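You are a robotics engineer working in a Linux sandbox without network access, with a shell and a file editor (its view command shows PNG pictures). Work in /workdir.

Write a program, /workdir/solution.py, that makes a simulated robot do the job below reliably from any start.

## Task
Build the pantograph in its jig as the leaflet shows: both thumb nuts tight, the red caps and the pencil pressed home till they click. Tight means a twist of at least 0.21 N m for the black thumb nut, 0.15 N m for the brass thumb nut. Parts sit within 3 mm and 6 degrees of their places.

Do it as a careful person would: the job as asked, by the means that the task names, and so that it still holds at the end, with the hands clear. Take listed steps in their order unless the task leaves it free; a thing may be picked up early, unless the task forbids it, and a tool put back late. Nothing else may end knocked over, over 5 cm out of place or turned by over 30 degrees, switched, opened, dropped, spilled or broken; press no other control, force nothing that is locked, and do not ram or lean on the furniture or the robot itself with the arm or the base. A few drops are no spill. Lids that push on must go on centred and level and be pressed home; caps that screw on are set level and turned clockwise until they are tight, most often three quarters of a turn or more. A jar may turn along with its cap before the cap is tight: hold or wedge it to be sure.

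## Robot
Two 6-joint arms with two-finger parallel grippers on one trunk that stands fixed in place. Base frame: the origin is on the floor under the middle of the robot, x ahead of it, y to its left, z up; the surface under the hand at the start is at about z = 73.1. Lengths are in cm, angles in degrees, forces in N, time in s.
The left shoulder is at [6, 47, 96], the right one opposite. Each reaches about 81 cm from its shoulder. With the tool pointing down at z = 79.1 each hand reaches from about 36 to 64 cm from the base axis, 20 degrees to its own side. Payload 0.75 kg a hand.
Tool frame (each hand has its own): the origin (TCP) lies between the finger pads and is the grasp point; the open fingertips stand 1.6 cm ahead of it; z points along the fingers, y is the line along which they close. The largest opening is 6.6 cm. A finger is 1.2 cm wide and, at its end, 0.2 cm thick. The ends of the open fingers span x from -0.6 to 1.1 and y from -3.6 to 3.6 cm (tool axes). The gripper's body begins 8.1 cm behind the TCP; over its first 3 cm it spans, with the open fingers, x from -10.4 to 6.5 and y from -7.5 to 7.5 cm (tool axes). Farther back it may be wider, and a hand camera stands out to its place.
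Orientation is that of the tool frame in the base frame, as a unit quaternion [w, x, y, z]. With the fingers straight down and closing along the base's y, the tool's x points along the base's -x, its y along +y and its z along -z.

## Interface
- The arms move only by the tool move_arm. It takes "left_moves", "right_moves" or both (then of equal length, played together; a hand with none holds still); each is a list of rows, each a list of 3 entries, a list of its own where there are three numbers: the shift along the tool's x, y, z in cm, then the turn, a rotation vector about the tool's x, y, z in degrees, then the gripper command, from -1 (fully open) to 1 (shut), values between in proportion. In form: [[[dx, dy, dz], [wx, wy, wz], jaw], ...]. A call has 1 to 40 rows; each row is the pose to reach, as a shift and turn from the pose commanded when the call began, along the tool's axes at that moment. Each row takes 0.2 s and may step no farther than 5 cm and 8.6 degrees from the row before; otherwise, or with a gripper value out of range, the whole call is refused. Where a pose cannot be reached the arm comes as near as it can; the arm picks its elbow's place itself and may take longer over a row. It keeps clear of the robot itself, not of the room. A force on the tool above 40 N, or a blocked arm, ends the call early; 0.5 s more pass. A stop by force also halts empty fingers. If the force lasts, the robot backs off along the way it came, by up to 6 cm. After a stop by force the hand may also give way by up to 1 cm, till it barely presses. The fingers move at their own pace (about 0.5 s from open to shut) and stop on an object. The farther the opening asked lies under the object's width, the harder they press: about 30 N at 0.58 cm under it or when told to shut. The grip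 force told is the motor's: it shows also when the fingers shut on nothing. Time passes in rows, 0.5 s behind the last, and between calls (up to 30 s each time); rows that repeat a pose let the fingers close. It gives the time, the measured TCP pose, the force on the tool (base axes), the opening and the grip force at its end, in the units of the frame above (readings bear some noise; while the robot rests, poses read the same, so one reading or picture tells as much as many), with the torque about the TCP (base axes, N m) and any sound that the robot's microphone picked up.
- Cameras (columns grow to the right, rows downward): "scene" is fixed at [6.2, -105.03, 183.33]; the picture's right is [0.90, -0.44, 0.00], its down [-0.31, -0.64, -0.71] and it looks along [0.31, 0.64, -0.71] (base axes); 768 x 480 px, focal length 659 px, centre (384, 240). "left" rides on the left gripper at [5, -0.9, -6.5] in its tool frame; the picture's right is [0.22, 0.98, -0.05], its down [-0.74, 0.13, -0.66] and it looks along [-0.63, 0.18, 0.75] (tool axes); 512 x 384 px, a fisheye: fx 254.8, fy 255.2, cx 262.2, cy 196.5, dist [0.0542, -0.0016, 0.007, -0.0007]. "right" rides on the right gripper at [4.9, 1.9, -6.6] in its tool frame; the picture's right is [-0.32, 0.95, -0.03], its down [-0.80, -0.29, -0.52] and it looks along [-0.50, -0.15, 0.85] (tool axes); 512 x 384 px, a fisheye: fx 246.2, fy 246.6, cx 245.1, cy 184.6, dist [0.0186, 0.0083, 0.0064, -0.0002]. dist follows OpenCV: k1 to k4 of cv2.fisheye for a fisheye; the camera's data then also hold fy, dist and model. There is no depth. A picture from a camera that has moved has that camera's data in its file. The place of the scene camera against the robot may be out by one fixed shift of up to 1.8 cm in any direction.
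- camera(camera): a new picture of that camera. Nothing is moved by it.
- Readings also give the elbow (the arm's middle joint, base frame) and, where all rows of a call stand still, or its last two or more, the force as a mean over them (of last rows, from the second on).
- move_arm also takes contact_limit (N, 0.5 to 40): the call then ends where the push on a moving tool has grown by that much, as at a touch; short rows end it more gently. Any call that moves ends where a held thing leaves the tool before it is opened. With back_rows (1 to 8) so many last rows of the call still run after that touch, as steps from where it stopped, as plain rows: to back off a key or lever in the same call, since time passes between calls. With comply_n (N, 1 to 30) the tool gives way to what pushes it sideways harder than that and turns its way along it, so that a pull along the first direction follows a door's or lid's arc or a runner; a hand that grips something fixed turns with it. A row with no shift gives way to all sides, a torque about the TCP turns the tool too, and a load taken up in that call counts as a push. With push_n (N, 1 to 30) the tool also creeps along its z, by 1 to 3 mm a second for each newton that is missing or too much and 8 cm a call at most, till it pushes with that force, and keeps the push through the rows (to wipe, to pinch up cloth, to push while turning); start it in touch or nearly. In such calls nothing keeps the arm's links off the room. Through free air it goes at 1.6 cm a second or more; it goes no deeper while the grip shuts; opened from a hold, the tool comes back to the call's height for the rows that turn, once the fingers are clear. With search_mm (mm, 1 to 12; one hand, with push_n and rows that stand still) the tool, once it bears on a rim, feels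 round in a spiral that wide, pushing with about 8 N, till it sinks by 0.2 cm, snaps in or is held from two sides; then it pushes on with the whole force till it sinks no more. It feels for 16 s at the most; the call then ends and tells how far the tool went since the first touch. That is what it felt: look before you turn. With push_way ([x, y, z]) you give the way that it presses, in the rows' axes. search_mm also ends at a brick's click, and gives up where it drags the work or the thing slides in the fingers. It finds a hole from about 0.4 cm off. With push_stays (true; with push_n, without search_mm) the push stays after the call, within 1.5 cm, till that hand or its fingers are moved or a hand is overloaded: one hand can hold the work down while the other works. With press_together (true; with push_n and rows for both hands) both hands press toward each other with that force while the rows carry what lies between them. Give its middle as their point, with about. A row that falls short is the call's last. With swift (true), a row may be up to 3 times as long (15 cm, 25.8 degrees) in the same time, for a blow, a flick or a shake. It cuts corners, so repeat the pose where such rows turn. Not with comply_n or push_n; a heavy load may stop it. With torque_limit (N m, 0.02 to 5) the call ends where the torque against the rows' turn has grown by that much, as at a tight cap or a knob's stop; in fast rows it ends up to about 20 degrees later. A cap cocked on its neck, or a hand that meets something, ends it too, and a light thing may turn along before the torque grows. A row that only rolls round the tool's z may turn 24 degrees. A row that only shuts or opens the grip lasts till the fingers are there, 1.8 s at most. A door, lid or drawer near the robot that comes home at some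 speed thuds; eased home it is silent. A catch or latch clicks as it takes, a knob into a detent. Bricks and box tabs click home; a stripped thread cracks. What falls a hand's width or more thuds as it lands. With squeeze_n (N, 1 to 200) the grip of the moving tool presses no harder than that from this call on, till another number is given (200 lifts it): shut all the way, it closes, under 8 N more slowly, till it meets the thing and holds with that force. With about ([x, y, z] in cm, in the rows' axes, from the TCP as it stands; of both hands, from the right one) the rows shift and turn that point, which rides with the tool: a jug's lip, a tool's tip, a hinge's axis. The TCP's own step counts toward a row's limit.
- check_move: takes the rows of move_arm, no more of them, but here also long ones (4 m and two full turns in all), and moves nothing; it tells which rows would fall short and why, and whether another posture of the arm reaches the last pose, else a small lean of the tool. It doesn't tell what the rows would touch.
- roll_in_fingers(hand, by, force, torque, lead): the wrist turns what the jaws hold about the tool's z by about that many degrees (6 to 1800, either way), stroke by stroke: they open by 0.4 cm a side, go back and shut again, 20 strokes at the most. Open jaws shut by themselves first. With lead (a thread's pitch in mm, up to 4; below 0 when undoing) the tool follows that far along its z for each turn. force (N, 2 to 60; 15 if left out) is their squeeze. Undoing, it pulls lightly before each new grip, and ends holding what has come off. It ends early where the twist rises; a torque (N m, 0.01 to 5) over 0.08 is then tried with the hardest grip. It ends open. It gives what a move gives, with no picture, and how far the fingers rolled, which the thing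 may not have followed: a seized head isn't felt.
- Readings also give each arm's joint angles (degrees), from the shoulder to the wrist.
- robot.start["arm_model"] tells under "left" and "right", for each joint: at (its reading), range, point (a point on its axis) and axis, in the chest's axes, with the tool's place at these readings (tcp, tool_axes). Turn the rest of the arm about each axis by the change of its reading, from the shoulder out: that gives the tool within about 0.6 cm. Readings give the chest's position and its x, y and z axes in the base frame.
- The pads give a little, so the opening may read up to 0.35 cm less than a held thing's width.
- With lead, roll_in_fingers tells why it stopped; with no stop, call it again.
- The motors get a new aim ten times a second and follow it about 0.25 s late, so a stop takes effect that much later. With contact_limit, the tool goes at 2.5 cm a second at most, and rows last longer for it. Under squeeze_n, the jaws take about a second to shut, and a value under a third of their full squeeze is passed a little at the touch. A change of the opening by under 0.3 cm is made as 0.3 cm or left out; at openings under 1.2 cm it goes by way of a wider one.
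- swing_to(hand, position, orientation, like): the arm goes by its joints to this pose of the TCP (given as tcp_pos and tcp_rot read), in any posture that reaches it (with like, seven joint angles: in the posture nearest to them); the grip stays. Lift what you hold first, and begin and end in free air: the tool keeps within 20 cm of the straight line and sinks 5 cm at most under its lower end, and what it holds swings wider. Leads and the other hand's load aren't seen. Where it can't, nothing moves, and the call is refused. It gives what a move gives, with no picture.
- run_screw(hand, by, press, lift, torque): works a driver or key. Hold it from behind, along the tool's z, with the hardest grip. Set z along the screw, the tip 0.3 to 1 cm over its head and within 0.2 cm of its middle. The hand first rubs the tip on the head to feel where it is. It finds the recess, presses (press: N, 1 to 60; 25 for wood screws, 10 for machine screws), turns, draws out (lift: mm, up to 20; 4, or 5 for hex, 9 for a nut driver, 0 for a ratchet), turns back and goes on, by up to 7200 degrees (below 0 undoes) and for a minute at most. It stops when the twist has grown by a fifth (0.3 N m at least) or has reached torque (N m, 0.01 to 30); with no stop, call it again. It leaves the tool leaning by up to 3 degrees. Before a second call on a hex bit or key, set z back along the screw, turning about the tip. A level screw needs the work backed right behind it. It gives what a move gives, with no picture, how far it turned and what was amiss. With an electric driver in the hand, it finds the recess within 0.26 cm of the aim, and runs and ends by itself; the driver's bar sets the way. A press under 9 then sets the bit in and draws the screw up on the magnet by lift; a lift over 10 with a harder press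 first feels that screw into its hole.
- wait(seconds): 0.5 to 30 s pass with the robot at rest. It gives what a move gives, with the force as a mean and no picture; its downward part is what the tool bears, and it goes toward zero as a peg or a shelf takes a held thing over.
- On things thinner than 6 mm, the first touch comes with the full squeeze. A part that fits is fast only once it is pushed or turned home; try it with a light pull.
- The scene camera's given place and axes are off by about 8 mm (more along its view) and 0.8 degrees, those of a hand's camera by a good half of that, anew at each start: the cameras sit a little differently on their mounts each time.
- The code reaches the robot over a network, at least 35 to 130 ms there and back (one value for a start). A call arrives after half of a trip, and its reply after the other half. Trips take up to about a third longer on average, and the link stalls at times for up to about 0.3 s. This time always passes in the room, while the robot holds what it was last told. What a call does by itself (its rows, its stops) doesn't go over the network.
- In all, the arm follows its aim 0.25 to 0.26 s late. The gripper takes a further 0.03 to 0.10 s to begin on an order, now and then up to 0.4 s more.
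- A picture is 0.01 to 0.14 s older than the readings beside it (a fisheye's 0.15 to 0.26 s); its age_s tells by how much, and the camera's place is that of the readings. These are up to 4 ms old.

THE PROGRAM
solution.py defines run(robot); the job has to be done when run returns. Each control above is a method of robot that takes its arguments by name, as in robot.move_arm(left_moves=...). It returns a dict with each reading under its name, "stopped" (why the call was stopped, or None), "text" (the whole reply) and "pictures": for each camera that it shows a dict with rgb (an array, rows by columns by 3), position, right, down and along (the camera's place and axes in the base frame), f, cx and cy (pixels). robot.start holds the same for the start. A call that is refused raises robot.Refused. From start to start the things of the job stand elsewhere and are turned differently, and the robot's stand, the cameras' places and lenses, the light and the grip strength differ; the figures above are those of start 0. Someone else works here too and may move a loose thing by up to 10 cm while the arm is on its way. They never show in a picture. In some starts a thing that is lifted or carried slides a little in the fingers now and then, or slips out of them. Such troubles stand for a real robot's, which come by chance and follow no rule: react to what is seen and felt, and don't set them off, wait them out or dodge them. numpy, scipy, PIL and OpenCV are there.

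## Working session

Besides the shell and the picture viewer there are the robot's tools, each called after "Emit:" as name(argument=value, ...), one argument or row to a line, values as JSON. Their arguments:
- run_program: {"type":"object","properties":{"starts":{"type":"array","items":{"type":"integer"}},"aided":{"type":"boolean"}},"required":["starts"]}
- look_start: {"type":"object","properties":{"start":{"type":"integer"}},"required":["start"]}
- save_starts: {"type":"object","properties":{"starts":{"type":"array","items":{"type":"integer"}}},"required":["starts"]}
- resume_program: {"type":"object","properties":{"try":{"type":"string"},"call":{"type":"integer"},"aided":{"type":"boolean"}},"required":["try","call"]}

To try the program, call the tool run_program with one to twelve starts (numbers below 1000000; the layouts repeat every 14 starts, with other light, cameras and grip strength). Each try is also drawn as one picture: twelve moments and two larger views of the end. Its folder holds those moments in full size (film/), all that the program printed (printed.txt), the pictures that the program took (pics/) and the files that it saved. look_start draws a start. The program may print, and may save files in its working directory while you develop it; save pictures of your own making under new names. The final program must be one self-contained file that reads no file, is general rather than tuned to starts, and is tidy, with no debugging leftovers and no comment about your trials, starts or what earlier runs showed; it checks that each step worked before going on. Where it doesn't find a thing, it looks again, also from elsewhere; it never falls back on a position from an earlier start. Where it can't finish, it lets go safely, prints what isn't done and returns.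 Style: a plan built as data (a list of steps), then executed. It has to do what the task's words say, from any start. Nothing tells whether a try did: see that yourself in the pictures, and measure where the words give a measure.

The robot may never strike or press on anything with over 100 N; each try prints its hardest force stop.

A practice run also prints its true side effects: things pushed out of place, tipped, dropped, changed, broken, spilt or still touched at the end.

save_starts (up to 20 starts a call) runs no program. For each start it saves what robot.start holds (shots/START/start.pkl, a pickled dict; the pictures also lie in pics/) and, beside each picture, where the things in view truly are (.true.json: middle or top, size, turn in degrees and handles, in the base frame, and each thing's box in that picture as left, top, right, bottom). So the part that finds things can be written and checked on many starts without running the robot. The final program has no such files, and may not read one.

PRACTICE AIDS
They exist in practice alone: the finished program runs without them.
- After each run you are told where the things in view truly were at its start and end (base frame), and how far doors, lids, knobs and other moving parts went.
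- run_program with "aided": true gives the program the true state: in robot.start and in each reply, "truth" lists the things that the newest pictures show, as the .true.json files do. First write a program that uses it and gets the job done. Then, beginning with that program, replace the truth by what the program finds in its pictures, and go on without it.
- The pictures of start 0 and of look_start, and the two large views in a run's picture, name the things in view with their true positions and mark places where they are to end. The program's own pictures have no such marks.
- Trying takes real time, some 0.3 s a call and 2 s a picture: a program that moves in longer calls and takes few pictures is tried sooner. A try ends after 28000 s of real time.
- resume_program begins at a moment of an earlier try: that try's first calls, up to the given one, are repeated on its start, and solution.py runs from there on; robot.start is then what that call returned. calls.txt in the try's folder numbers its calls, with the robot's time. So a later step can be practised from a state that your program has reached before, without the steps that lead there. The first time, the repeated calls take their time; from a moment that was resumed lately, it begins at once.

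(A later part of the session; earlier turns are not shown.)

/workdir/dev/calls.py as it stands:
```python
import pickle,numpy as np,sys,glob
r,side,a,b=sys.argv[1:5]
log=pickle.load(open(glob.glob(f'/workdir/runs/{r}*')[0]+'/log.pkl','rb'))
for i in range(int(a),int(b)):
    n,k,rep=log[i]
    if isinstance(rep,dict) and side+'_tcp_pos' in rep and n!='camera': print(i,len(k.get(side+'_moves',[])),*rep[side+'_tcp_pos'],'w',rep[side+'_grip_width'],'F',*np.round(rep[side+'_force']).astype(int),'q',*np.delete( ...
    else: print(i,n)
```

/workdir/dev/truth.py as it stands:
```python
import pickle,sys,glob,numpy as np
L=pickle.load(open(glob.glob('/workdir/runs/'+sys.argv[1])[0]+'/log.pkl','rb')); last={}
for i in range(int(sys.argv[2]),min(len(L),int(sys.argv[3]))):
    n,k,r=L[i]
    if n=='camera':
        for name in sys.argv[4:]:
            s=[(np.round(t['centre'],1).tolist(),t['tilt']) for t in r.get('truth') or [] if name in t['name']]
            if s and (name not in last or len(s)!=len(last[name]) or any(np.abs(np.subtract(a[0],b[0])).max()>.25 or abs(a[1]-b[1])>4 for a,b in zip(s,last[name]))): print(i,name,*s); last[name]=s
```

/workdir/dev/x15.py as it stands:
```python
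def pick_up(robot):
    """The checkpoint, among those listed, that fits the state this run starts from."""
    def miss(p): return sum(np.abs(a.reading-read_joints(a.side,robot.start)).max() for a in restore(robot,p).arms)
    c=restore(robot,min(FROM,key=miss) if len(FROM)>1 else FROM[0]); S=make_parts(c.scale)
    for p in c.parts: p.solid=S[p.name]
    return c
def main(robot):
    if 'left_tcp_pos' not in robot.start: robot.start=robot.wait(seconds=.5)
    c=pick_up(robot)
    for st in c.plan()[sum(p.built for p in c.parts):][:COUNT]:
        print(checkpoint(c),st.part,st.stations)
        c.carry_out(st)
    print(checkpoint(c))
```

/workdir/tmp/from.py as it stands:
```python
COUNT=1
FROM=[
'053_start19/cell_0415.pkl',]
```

```bash
cd /workdir; python3 dev/truth.py 056_start5 76 300 "anchor block"; python3 dev/calls.py 056_start5 right 82 92
```

```text
78 anchor block ([63.4, -32.1, 74.6], 0)
88 anchor block ([58.4, -34.9, 84.1], 21)
90 anchor block ([61.9, -25.6, 84.1], 17)
92 anchor block ([52.5, -26.9, 84.0], 2)
94 anchor block ([58.9, -29.3, 84.7], 21)
96 anchor block ([55.6, -29.0, 89.6], 20)
98 anchor block ([53.4, -45.5, 85.6], 58)
100 anchor block ([48.6, -36.4, 85.6], 8)
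102 anchor block ([61.6, -40.9, 89.9], 18)
104 anchor block ([59.5, -41.4, 95.5], 21)
106 anchor block ([45.6, -21.2, 87.0], 54)
108 anchor block ([44.3, -38.1, 89.2], 7)
110 anchor block ([53.1, -54.6, 85.3], 24)
112 anchor block ([58.9, -36.1, 84.7], 19)
114 anchor block ([60.9, -24.7, 83.2], 10)
116 anchor block ([55.7, -29.2, 84.4], 12)
118 anchor block ([47.6, -35.2, 84.9], 9)
120 anchor block ([50.2, -34.7, 87.0], 19)
122 anchor block ([63.1, -43.1, 89.0], 12)
124 anchor block ([60.8, -22.4, 88.8], 16)
126 anchor block ([51.7, -20.4, 84.9], 14)
128 anchor block ([47.2, -18.5, 86.9], 15)
130 anchor block ([53.9, -45.1, 92.4], 46)
132 anchor block ([54.4, -27.7, 95.4], 20)
134 anchor block ([42.5, -36.3, 86.5], 19)
136 anchor block ([60.0, -36.5, 84.4], 18)
138 anchor block ([59.6, -27.6, 84.4], 14)
140 anchor block ([47.9, -30.9, 84.7], 28)
142 anchor block ([57.2, -32.4, 84.4], 17)
144 anchor block ([54.4, -31.9, 89.6], 15)
146 anchor block ([60.2, -47.0, 84.9], 14)
148 anchor block ([52.4, -40.5, 85.9], 10)
150 anchor block ([51.6, -17.2, 84.3], 21)
152 anchor block ([51.7, -17.4, 88.2], 10)
154 anchor block ([50.2, -47.3, 90.3], 51)
156 anchor block ([56.2, -32.1, 97.5], 27)
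158 anchor block ([40.7, -32.1, 86.9], 21)
160 anchor block ([56.8, -31.5, 84.0], 16)
162 anchor block ([61.9, -39.6, 84.4], 18)
164 anchor block ([49.5, -41.4, 84.7], 14)
166 anchor block ([56.9, -37.1, 84.0], 9)
168 anchor block ([55.3, -39.5, 87.8], 8)
170 anchor block ([52.2, -22.3, 86.1], 24)
172 anchor block ([55.2, -30.8, 89.5], 18)
174 anchor block ([45.2, -34.7, 85.1], 27)
176 anchor block ([42.3, -26.3, 85.6], 26)
178 anchor block ([57.8, -51.5, 87.8], 13)
180 anchor block ([56.2, -35.2, 98.5], 29)
182 anchor block ([43.8, -42.2, 87.4], 67)
184 anchor block ([58.4, -31.1, 84.7], 19)
186 anchor block ([61.7, -41.9, 84.2], 18)
188 anchor block ([49.1, -39.8, 84.9], 17)
190 anchor block ([58.6, -36.8, 84.5], 15)
192 anchor block ([57.3, -39.7, 89.0], 12)
194 anchor block ([56.1, -19.1, 84.2], 10)
196 anchor block ([48.5, -30.7, 84.9], 12)
82 1 63.2 -32.58 75.54 w 4.5 F 6 2 0 q 12.4 48.7 77.4 10.3 29.7 -14.3
83 2 63.2 -32.62 75.52 w 3.19 F 6 1 1 q 12.4 48.7 77.5 10.4 29.7 -14.3
84 4 63.15 -32.69 76.8 w 0.7 F 0 1 1 q 12.3 48.7 73.1 8.2 38.1 -11.7
85 3 63.37 -32.53 81.93 w 0.7 F -1 0 -6 q 12.4 43.3 73.1 7.6 42.2 -10.8
86 0 63.31 -32.51 81.95 w 0.7 F -1 0 -2 q 12.4 43.3 73.1 7.7 42.4 -10.8
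87 10 58.84 -34.6 86.14 w 0.7 F 3 1 2 q 12.7 44.4 59.4 1.5 76.5 -26.1
88 camera
89 22 61.62 -26.16 86.12 w 0.7 F 5 2 1 q 23.0 54.0 41.6 -7.3 79.5 113.7
90 camera
91 21 52.17 -27.11 85.97 w 0.7 F 2 1 2 q 29.8 28.6 91.1 -21.8 49.5 64.6
```

```bash
cd /workdir && wc -l src/* && cat dev/mk.sh dev/from.sh dev/ed.py
```

```text
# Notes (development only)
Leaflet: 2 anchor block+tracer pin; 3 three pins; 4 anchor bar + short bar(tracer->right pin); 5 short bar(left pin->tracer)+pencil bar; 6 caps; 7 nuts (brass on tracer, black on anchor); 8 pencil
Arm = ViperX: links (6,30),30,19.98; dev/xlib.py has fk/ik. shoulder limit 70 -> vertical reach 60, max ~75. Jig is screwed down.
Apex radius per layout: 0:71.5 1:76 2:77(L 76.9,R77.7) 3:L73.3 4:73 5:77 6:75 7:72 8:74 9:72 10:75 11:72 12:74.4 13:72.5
Overhead posture is BLOCKED (arm near body at q1<-93.5): not usable. Far apex ideas: tilted pin insertion, fingertip grips, press via held nut.
    23 src/00_head.py
   137 src/10_geometry.py
   262 src/20_solids.py
   267 src/30_vision.py
   232 src/40_arm.py
   134 src/50_rig.py
   341 src/60_cell.py
    98 src/70_planner.py
   165 src/80_handling.py
   146 src/82_fitting.py
   128 src/85_fasten.py
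   129 src/87_reach.py
   102 src/90_plan.py
  2164 total
#!/bin/bash
cd /workdir; cat src/*.py > dev/core.py; cat dev/core.py dev/harness.py "$@" > solution.py; python3 -m py_compile solution.py; date
#!/bin/bash
# [X=script] from.sh COUNT 027_start13:417 ...
cd /workdir; n=$1; shift; (echo "COUNT=$n"; echo "FROM=["; for a in "$@"; do printf "'%s/cell_%04d.pkl'," ${a%:*} ${a#*:}; done; echo "]") > tmp/from.py; dev/mk.sh dev/x15.py $X tmp/from.py
"""Tiny editing helpers."""
import re
def sub(f,a,b,n=1):
    p='/workdir/'+f; s=open(p).read(); assert a in s,(f,a[:60]); assert n!=1 or s.count(a)==1,('many',f,a[:60]); open(p,'w').write(s.replace(a,b))
def put(f,text):
    """Replace the def/class of the same name and indentation."""
    text=text.strip('\n'); m=re.match(r'( *)(def|class) (\w+)',text); p='/workdir/'+f; s=open(p).read()
    a=re.search(r'^%s%s %s\b'%m.groups(),s,re.M); assert a,(f,m.group(3))
    b=re.search(r'\n+(?= {0,%d}[^ \n])|\n*\Z'%len(m.group(1)),s[a.start():])
    open(p,'w').write(s[:a.start()]+text+s[a.start()+b.start():])
```

```bash
cd /workdir && cat src/00_head* src/10_geometry* src/20_solids*
```

```text
"""Builds the pantograph in its jig.

The jig doubles as a calibration target: a few hand-camera pictures of it give
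each arm's joint offsets and camera mount.  From then on every part is found,
and followed in the fingers, by fitting the edges of a small solid model to the
pictures.  PLAN lists the leaflet's steps; each one is carried out and checked.

Lengths are in cm and joint angles in degrees; poses are 4 x 4 matrices.
"""
import itertools
from collections import namedtuple

import cv2
import numpy as np
from scipy.optimize import least_squares
from scipy.spatial import ConvexHull, cKDTree
from scipy.spatial.transform import Rotation


class Failed(Exception):
    """A step, or a part of one, did not work."""


# ---------------------------------------------------------------- geometry

X, Y, Z = np.eye(3)


def pose(place=(0, 0, 0), axes=np.eye(3)):
    place, axes = np.asarray(place, float), np.asarray(axes)
    T = np.zeros(np.broadcast_shapes(place.shape[:-1], axes.shape[:-2]) + (4, 4))
    T[..., :3, :3], T[..., :3, 3], T[..., 3, 3] = axes, place, 1
    return T


def turn(axis, degrees):
    """The pose(s) turned about coordinate axis 0, 1 or 2."""
    a = np.radians(degrees)
    T = np.broadcast_to(np.eye(4), np.shape(a) + (4, 4)).copy()
    i, j = (axis + 1) % 3, (axis + 2) % 3
    T[..., i, i] = T[..., j, j] = np.cos(a)
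    T[..., j, i], T[..., i, j] = np.sin(a), -np.sin(a)
    return T


def inv(T):
    R = np.swapaxes(T[..., :3, :3], -1, -2)
    return pose(-(R @ T[..., :3, 3:])[..., 0], R)


def apply(T, points):
    points = np.asarray(points, float)
    if points.ndim == 1:
        return T[..., :3, :3] @ points + T[..., :3, 3]
    return points @ np.swapaxes(T[..., :3, :3], -1, -2) + T[..., None, :3, 3]


def length(v):
    return np.linalg.norm(v, axis=-1)


def unit(v):
    return v / np.maximum(length(v), 1e-12)[..., None]


def nudge(T, step):
    """T shifted by step[:3] and turned about its own origin by step[3:] (radians)."""
    step = np.asarray(step, float)
    return pose(T[:3, 3] + step[:3], cv2.Rodrigues(step[3:])[0] @ T[:3, :3])


def difference(A, B):
    """The step that nudges B to A."""
    spin = Rotation.from_matrix(A[:3, :3] @ B[:3, :3].T).as_rotvec()
    return np.r_[A[:3, 3] - B[:3, 3], spin]


def raised(T, by):
    return pose(np.multiply.outer(by, Z)) @ T


def bearing(v):
    return np.degrees(np.arctan2(v[..., 1], v[..., 0]))


def tilt(T):
    return np.degrees(np.arccos(np.clip(T[..., 2, 2], -1, 1)))


def wrap(angle, period=360):
    return (angle + period / 2) % period - period / 2


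# -------------------------------------------------------------- kinematics

SHOULDER = {"left": np.array([6, 47, 96.]), "right": np.array([6, -47, 96.])}
JOINT_SIGN = {"left": np.array([-1, 1, 1, -1, 1, -1.]), "right": np.ones(6)}
JOINT_AXIS = (2, 1, 1, 2, 1, 2)
LINKS = pose([(0, 0, 0), (6, 0, 30), (0, 0, 20), (0, 0, 10), (0, 0, 7), (0, 0, 12.96)])
UPPER_ARM, FOREARM, HAND = np.hypot(6, 30), 30., 19.96
CRANK = np.degrees(np.arctan2(6, 30))
LOWEST = np.array([-175, -85, 2, -175, -105, -175.])
HIGHEST = np.array([175, 70, 178, 175, 126, 175.])


def links(side, q):
    """The frames at the far ends of the six links; the last is the tool's."""
    T, frames = pose(SHOULDER[side]), []
    for j, axis in enumerate(JOINT_AXIS):
        T = T @ turn(axis, q[..., j]) @ LINKS[j]
        frames.append(T)
    return frames


def forward(side, q):
    return links(side, np.asarray(q, float))[-1]


def jacobian(side, q, point=None):
    """The step (see nudge) of a point that rides on the tool, per degree of each joint."""
    frames = links(side, q)
    point = frames[-1][:3, 3] if point is None else point
    axes = np.array([T[:3, axis] for T, axis in zip(frames, JOINT_AXIS)])
    hubs = np.array([SHOULDER[side]] + [T[:3, 3] for T in frames[:-1]])
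    return np.radians(np.c_[np.cross(axes, point - hubs), axes].T)


def inverse(side, T):
    """Joint angles for the tool pose(s), elbow up; NaN where the arm is too short."""
    wrist = T[..., :3, 3] - HAND * T[..., :3, 2] - SHOULDER[side]
    span = length(wrist)
    with np.errstate(invalid="ignore"):
        at_shoulder = np.arccos((UPPER_ARM**2 + span**2 - FOREARM**2) / (2 * UPPER_ARM * span))
        at_elbow = np.arccos((UPPER_ARM**2 + FOREARM**2 - span**2) / (2 * UPPER_ARM * FOREARM))
    q0 = bearing(wrist)
    q1 = np.degrees(np.arccos(wrist[..., 2] / span) - at_shoulder) - CRANK
    q2 = 180 - np.degrees(at_elbow) + CRANK
    rest = turn(1, -q1 - q2) @ turn(2, -q0) @ T
    q3 = wrap(bearing(rest[..., :3, 2]), 180)
    rest = turn(2, -q3) @ rest
    q4 = np.degrees(np.arctan2(rest[..., 0, 2], rest[..., 2, 2]))
    q5 = np.degrees(np.arctan2(rest[..., 1, 0], rest[..., 1, 1]))
    return np.stack([q0, q1, q2, q3, q4, q5], -1)


def rolled_over(q):
    """The joint angles that give the same pose with the wrist bent the other way."""
    return wrap(q * (1, 1, 1, 1, -1, 1) + (0, 0, 0, 180, 0, 180))


def read_joints(side, reply):
    """The joint readings, made finer by the reading of the tool's pose."""
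    q = np.delete(reply[side + "_joint angles"], 2) * JOINT_SIGN[side]
    axes = Rotation.from_quat(np.roll(reply[side + "_tcp_rot"], -1)).as_matrix()
    gap = difference(pose(reply[side + "_tcp_pos"], axes), forward(side, q))
    weight = np.repeat([1 / .008, 1 / .0006], 3)
    J = jacobian(side, q) * weight[:, None]
    return q + np.linalg.solve(J.T @ J + np.eye(6) / .03**2, J.T @ (gap * weight))


# ------------------------------------------------------------------ solids

# Middle and spread of log(R/G), log(B/G) and log(G), taking the table as white.
COLOURS = {
    "table": ((0, 0, -.05), (.04, .04, .25)),
    "plate": ((-.30, -.07, -.8), (.08, .09, .45)),
    "board": ((-.165, .125, -1), (.05, .06, .5)),
    "wood": ((.14, -.2, -1.4), (.11, .1, .55)),
    "pale wood": ((.16, -.31, -.4), (.06, .1, .35)),
    "red wood": ((.43, -.17, -1.1), (.12, .11, .4)),
    "tube": ((.3, -.4, -.95), (.09, .12, .4)),
    "grey": ((-.06, .075, -.85), (.05, .055, .45)),
    "steel": ((-.02, .03, -.45), (.06, .06, .5)),
    "white": ((0, 0, -.25), (.045, .045, .45)),
    "black": ((-.035, .04, -1.75), (.07, .08, .4)),
    "brass": ((.2, -1, -.6), (.12, .35, .7)),
    "red": ((1.4, .05, -1.6), (.45, .35, .8)),
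    "green": ((-.8, -.44, -.75), (.22, .18, .4)),
}
TINTS = np.array(list(COLOURS.values()))


def box(x, y, z):
    """The corners of a box; a single number stands for a span of minus to plus that."""
    spans = [s if np.ndim(s) else (-s, s) for s in (x, y, z)]
    return np.array(list(itertools.product(*spans)), float)


def ring(radius, z, at=(0, 0), sides=20):
    a = (np.arange(sides) + .5) * 2 * np.pi / sides
    radius = radius * 2 / (1 + np.cos(np.pi / sides))
    return np.c_[at[0] + radius * np.cos(a), at[1] + radius * np.sin(a), np.full(sides, z)]


def lathe(*profile, at=(0, 0), sides=20):
    """The corners of a turned piece with a convex profile of (radius, z) pairs."""
    return np.vstack([ring(radius, z, at, sides) for radius, z in profile])


def oblong(x, y, z):
    return np.array([(x, y, z), (-x, y, z), (-x, -y, z), (x, -y, z)])


class Solid:
    """A union of convex pieces, with points along its edges to match with pictures.

    pieces are (colour, corners); holes are (colour, rim), anticlockwise seen from outside.
    """

    def __init__(self, pieces, holes=(), scale=1.):
        self.planes, self.balls, edges, volumes = [], [], [], []
        names = list(COLOURS)
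        for colour, corners in pieces:
            corners = corners * scale
            hull = ConvexHull(corners)
            normals, middle = hull.equations[:, :3], corners.mean(0)
            self.planes.append(np.unique(hull.equations.round(5), axis=0))
            self.balls.append((middle, length(corners - middle).max()))
            volumes.append(hull.volume)
            for (face, k), other in np.ndenumerate(hull.neighbors):
                if other > face and normals[face] @ normals[other] < .9999:
                    a, b = corners[np.delete(hull.simplices[face], k)]
                    edges.append((a, b, normals[face], normals[other], names.index(colour), False))
        for colour, rim in holes:
            up = unit(np.cross(rim[1] - rim[0], rim[2] - rim[1]))
            for a, b in zip(rim * scale, np.roll(rim, -1, 0) * scale):
                edges.append((a, b, up, unit(np.cross(up, b - a)), names.index(colour), True))
        a, b, first, second, colour, rim = map(np.array, zip(*edges))
        counts = np.maximum(1, np.round(length(b - a) / .2)).astype(int)
        i = np.repeat(np.arange(len(edges)), counts)
        self.steps = ((b - a) / counts[:, None])[i]
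        self.points = a[i] + self.steps * np.concatenate([np.arange(n) + .5 for n in counts])[:, None]
        self.sides, self.tints, self.rim = np.stack([first[i], second[i]]), TINTS[colour[i]], rim[i]
        self.sharp = (first * second).sum(1)[i] < .72
        self.rank, self.lengthy = np.arange(len(i)) * .618034 % 1, counts[i] > 50
        self.corners = np.vstack([corners for _, corners in pieces]) * scale
        self.low, self.high = self.corners.min(0), self.corners.max(0)
        self.middle, self.radius = (self.low + self.high) / 2, length(self.high - self.low) / 2
        self.balance = np.average([middle for middle, _ in self.balls], 0, volumes)
        cloud = np.vstack([self.corners, self.points])
        self.cloud = cloud[np.unique(np.round(cloud / .45), axis=0, return_index=True)[1]]
        inner = np.random.default_rng(0).uniform(self.low, self.high, (1500, 3))
        depth = np.array([(inner @ p[:, :3].T + p[:, 3]).max(1) for p in self.planes])
        deep = np.flatnonzero(depth.min(0) < -.1)[:20]
        self.inner = inner[deep]
        self.inner_tints = TINTS[[names.index(pieces[k][0]) for k in depth.argmin(0)[deep]]]

    def facing(self, eye):
        """Which edge points show as an outline or a crease from the eye."""
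        first, second = ((eye - self.points) * self.sides).sum(-1) > 0
        return np.flatnonzero(np.where(self.rim, first, (first ^ second) | (first & self.sharp)))

    def hides(self, eye, points, grow=-.01):
        """Whether the solid stands between the eye and each of the points."""
        hidden, rays = np.zeros(len(points), bool), points - eye
        squares = (rays * rays).sum(1)
        for planes, (middle, radius) in zip(self.planes, self.balls):
            nearest = eye + rays * np.clip(rays @ (middle - eye) / squares, 0, 1)[:, None]
            i = np.flatnonzero(~hidden & (length(nearest - middle) < radius + 2 * abs(grow)))
            slope = planes[:, :3] @ rays[i].T + 1e-12
            t = (grow - planes[:, :3] @ eye - planes[:, 3])[:, None] / slope
            enter = np.where(slope < 0, t, 0).max(0, initial=0)
            hidden[i] = enter < np.where(slope > 0, t, 1).min(0, initial=1)
        return hidden

    def distance(self, points, far=3.):
        """How far the points are outside the solid, up to `far`; never too much."""
        flat = points.reshape(-1, 3)
        gaps, squares = np.full(len(flat), far), np.einsum("ij,ij->i", flat, flat)
        for planes, (middle, radius) in zip(self.planes, self.balls):
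            i = np.flatnonzero(squares - 2 * flat @ middle < (radius + far)**2 - middle @ middle)
            gaps[i] = np.minimum(gaps[i], (planes[:, :3] @ flat[i].T + planes[:, 3:]).max(0))
        return gaps.reshape(points.shape[:-1])


# One finger in the tool's frame, with y counted outwards from its pad.
FINGER = Solid([("black", np.vstack([box((-.13, .8), (0, .2), (1.5, 1.58)),
                                     box((-1.3, 2), (.5, 2.2), (-4.1, -4)),
                                     box((-2.2, 2.05), (.7, 2.6), (-8.1, -6))])),
                ("black", np.vstack([box((1, 2), (.53, 2.5), (-6, -4)),
                                     box((1, 2.7), (.58, 2.55), (-5.5, -4.5))]))])
PALM = Solid([("black", box(2.3, 7.5, (-10.3, -7.3))),
              ("black", box((-4, 2), 2.2, (-20, -8.3))),
              ("black", box((2, 6.5), 2.9, (-9.6, -7))),
              ("black", np.array([(x, y, z) for y in (-2.2, 2.2) for x, z in (
                  (-10.4, -9.6), (-11.5, -11.8), (-7.8, -14), (-4, -13), (-4, -11.5))]))])
LOWER_ARM = Solid([("black", box(3, 4, (-30, 2)))])
PLATFORM = Solid([("black", box((10, 19.5), 65, (70, 84)))])


# The jig's frame has its origin on the plate under the tracer and x towards the apex.
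# Sizes are those of a kit whose long bars measure 30 cm; each kit's scale is measured.
PITCH = 14.03
STATIONS = {"tracer": (0, 0), "anchor": (0, 18.036), "left": (10.748, 9.018),
            "apex": (21.496, 0), "right": (10.748, -9.018), "pencil": (0, -18.036)}
PLATE, BOARD, RAIL, BAR, DECK = .84, .64, 1.45, .615, 1.42


def make_jig(scale):
    outline = [(-3.61, -21.08), (2.11, -21.08), (24.51, -3.12), (24.51, 3.12), (3.1, 22.17),
               (-3.61, 22.17)]
    frame = np.append(STATIONS["anchor"], 0)
    rest = apply(pose((2.79, -15.68, 0)) @ turn(2, 40), box(.715, 1.335, (0, 2.09)))
    pivots = [STATIONS[name] for name in ("left", "apex", "right")]
    fittings = [box(1.39, 1.39, (0, 1.195)), box(2.335, 2.95, (0, .62)) + frame, rest]
    fittings += [lathe((1.395, 0), (1.395, .845), at=at) for at in pivots]
    rims = [oblong(.78, .78, 1.195), oblong(1.73, 2.36, .62) + frame]
    rims += [ring(.752, .845, at) for at in pivots]
    plate = np.array([(x, y, z) for x, y in outline for z in (-PLATE, 0)])
    return Solid([("plate", plate)] + [("wood", piece) for piece in fittings],
                 [("wood", rim) for rim in rims], scale)


# A place to hold a part: the point between the pads, the width there, the bearings of the tool's x
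# in the part's frame, and how far the fingertips may reach past the point, with the cost of each depth.
Hold = namedtuple("Hold", "point width bearings depths")
PITCHES = np.r_[-180:-30:15, -30:70:5, 70:110:10, 120:180:15]
FINGERTIP = np.array([.3, 0, 1.58])
ROUND = 24


class Part(Solid):
    """A solid that is handled: its symmetry about z, the ways it can lie, and its grasps."""

    def __init__(self, pieces, holes, symmetry, holds, scale):
        super().__init__(pieces, holes, scale)
        self.symmetry, self.spins = symmetry, turn(2, np.arange(symmetry) * 360 / symmetry)
        self.stances = self.find_stances()
        self.rank[self.lengthy] *= 3     # a bar's ends and holes tell more than its long sides
        if holds:
            self.find_grasps(holds, scale)

    def find_grasps(self, holds, scale):
        """Tool poses in the part's frame at which the shut fingers touch it only where they should."""
        point, width, angle, depth, pitch, cost = map(np.array, zip(*(
            (hold.point, hold.width * scale, angle, depth, pitch, cost) for hold in holds
            for angle in hold.bearings for depth, cost in hold.depths.items() for pitch in PITCHES)))
        grasps = (pose(point * scale) @ turn(2, angle) @ turn(1, 180 - pitch)
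                  @ pose(np.outer(depth * scale, Z) - FINGERTIP))
        finger = grasps @ pose(np.outer(width / 2 + .15, Y))
        fits = FINGER.distance(apply(inv(finger), self.cloud)).min(1) > .1
        fits &= self.distance(apply(finger, FINGER.corners)).min(1) > .1
        fits &= PALM.distance(apply(inv(grasps), self.cloud)).min(1) > 2
        self.grasps, self.widths, self.costs = grasps[fits], width[fits], cost[fits]

    def find_stances(self):
        """Its poses at rest on the level z = 0, the upright one first."""
        downs, stances = [-Z], [np.eye(4)]
        planes = np.unique(ConvexHull(self.corners).equations.round(4), axis=0)
        for down, level in zip(planes[:, :3], planes[:, 3]):
            height = -(down @ self.balance + level)
            face = self.corners[self.corners @ down + level > -.005]
            stands = (planes @ np.append(self.balance + height * down, 1)).max() < .002
            known = (apply(self.spins, down) @ np.array(downs).T).max() > .98
            if stands and not known and length(np.ptp(face, axis=0)) > .6 * height:
                T = turn(1, np.degrees(np.arccos(-down[2]))) @ turn(2, -bearing(down))
                stances.append(pose(-apply(T, self.middle) * (1, 1, 0) - level * Z) @ T)
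                downs.append(down)
        return stances

    def headings(self, stance, step):
        """The stance, turned about the vertical in all ways that differ."""
        period = 360 / self.symmetry if abs(stance[2, 2]) > .999 else 360
        return turn(2, np.arange(0, 1 if period < 20 else period, step)) @ stance


def bar(colour, half, holes, offsets):
    ends = [lathe((.985, 0), (.985, BAR), at=(x, 0), sides=18) for x in (-half, half)]
    rims = [(colour, ring(radius, BAR, (x, 0))) for x, radius in holes]
    holds = [Hold((x, 0, BAR / 2), 1.97, (0, 180), {depth: cost + x * x / 6})
             for x in offsets for depth, cost in ((.55, 0), (.12, 1.5), (-.12, 3))]
    return [(colour, np.vstack(ends))], rims, 2 if half < PITCH else 1, holds


def nut(colour, radius, hub, bore):
    return ([(colour, lathe((radius, .48), (radius, 1.56))), (colour, lathe((hub, 0), (hub, .48)))],
            [(colour, ring(bore, 1.56)), (colour, ring(bore, 0)[::-1])],
            ROUND, [axial(1.02, 2 * radius, {.55: 0, .25: 1.5})])


def axial(z, width, depths, bearings=(0,)):
    return Hold((0, 0, z), width, bearings, depths)


# The parts that stand upright only in their stands, and how high they sit in them.
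POINTED = {"pencil": .48, "tracer pin": .05}


def make_parts(scale):
    """The parts, each with its origin under its middle as it stands upright."""
    inner = [(x, .355) for x in (-PITCH / 3, 0, PITCH / 3)]
    plank, rims, _, holds = bar("pale wood", PITCH, inner + [(-PITCH, .355)], range(-6, 10, 3))
    shapes = {
        "anchor block": ([("grey", box(2.275, 1.66, (0, 1.4))),
                          ("steel", lathe((.355, 1.4), (.355, 2.92), (.25, 3.04)))], [], 2,
                         [axial(2.5, .71, {.65: 9, .3: 10}, range(0, 180, 30)),
                          axial(1.3, 3.32, {.45: 0}), axial(1.3, 4.55, {.45: .5}, (90,))]),
        "tracer pin": ([("brass", box(.69, .69, (.66, 1.4))), ("black", lathe((.05, 0), (.26, .66))),
                        ("brass", lathe((.22, 1.4), (.22, 2.6))),
                        ("brass", lathe((.295, 2.6), (.295, 3.43), (.23, 3.51)))], [], 4,
                       [axial(2.7, .58, {.9: 0, .4: 1.5}, range(0, 90, 15))]),
        "pivot pin": ([("white", lathe((.72, 0), (.72, 1.36))),
                       ("white", lathe((.3, 1.36), (.3, 3.48), (.15, 3.675)))], [], ROUND,
                      [axial(2.6, .6, {.9: 0, .4: 1.5}), axial(3.2, .6, {.4: 2.5, .2: 5})]),
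        "anchor bar": bar("pale wood", PITCH, inner + [(-PITCH, .45), (PITCH, .355)], range(-6, 7, 3)),
        "short bar": bar("red wood", PITCH / 2, [(-PITCH / 2, .365), (PITCH / 2, .365)], (-3, 0, 3)),
        "pencil bar": (plank + [("brass", lathe((.78, BAR), (.78, 2.07), at=(PITCH, 0)))],
                       rims + [("brass", ring(.415, 2.07, (PITCH, 0)))], 1, holds),
        "red cap": ([("red", lathe((.82, 0), (.82, 1.28), (.66, 1.46)))], [("red", ring(.33, 0)[::-1])],
                    ROUND, [axial(.95, 1.64, {.6: 0}), axial(.7, 1.64, {.4: 1}),
                            axial(1.15, 1.64, {.2: 3, 0: 7, -.2: 12})]),
        "brass thumb nut": nut("brass", 1.27, .6, .315),
        "black thumb nut": nut("black", 1.62, .75, .415),
        "pencil": ([("green", lathe((.365, 1.), (.365, 8.77))), ("green", lathe((.66, 4.1), (.66, 5.55))),
                    ("pale wood", lathe((.04, 0), (.36, 1.)))], [], ROUND,
                   [axial(7., .73, {.9: 0}), axial(4.9, 1.32, {.35: 2})]),
        "pencil stand": ([("tube", lathe((.76, 0), (.76, 4.6)))], [], ROUND, []),
        "tracer stand": ([("wood", box(1.395, 1.395, (0, 1.17)))], [], 4, []),
    }
    return {name: Part(*shape, scale) for name, shape in shapes.items()}
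```

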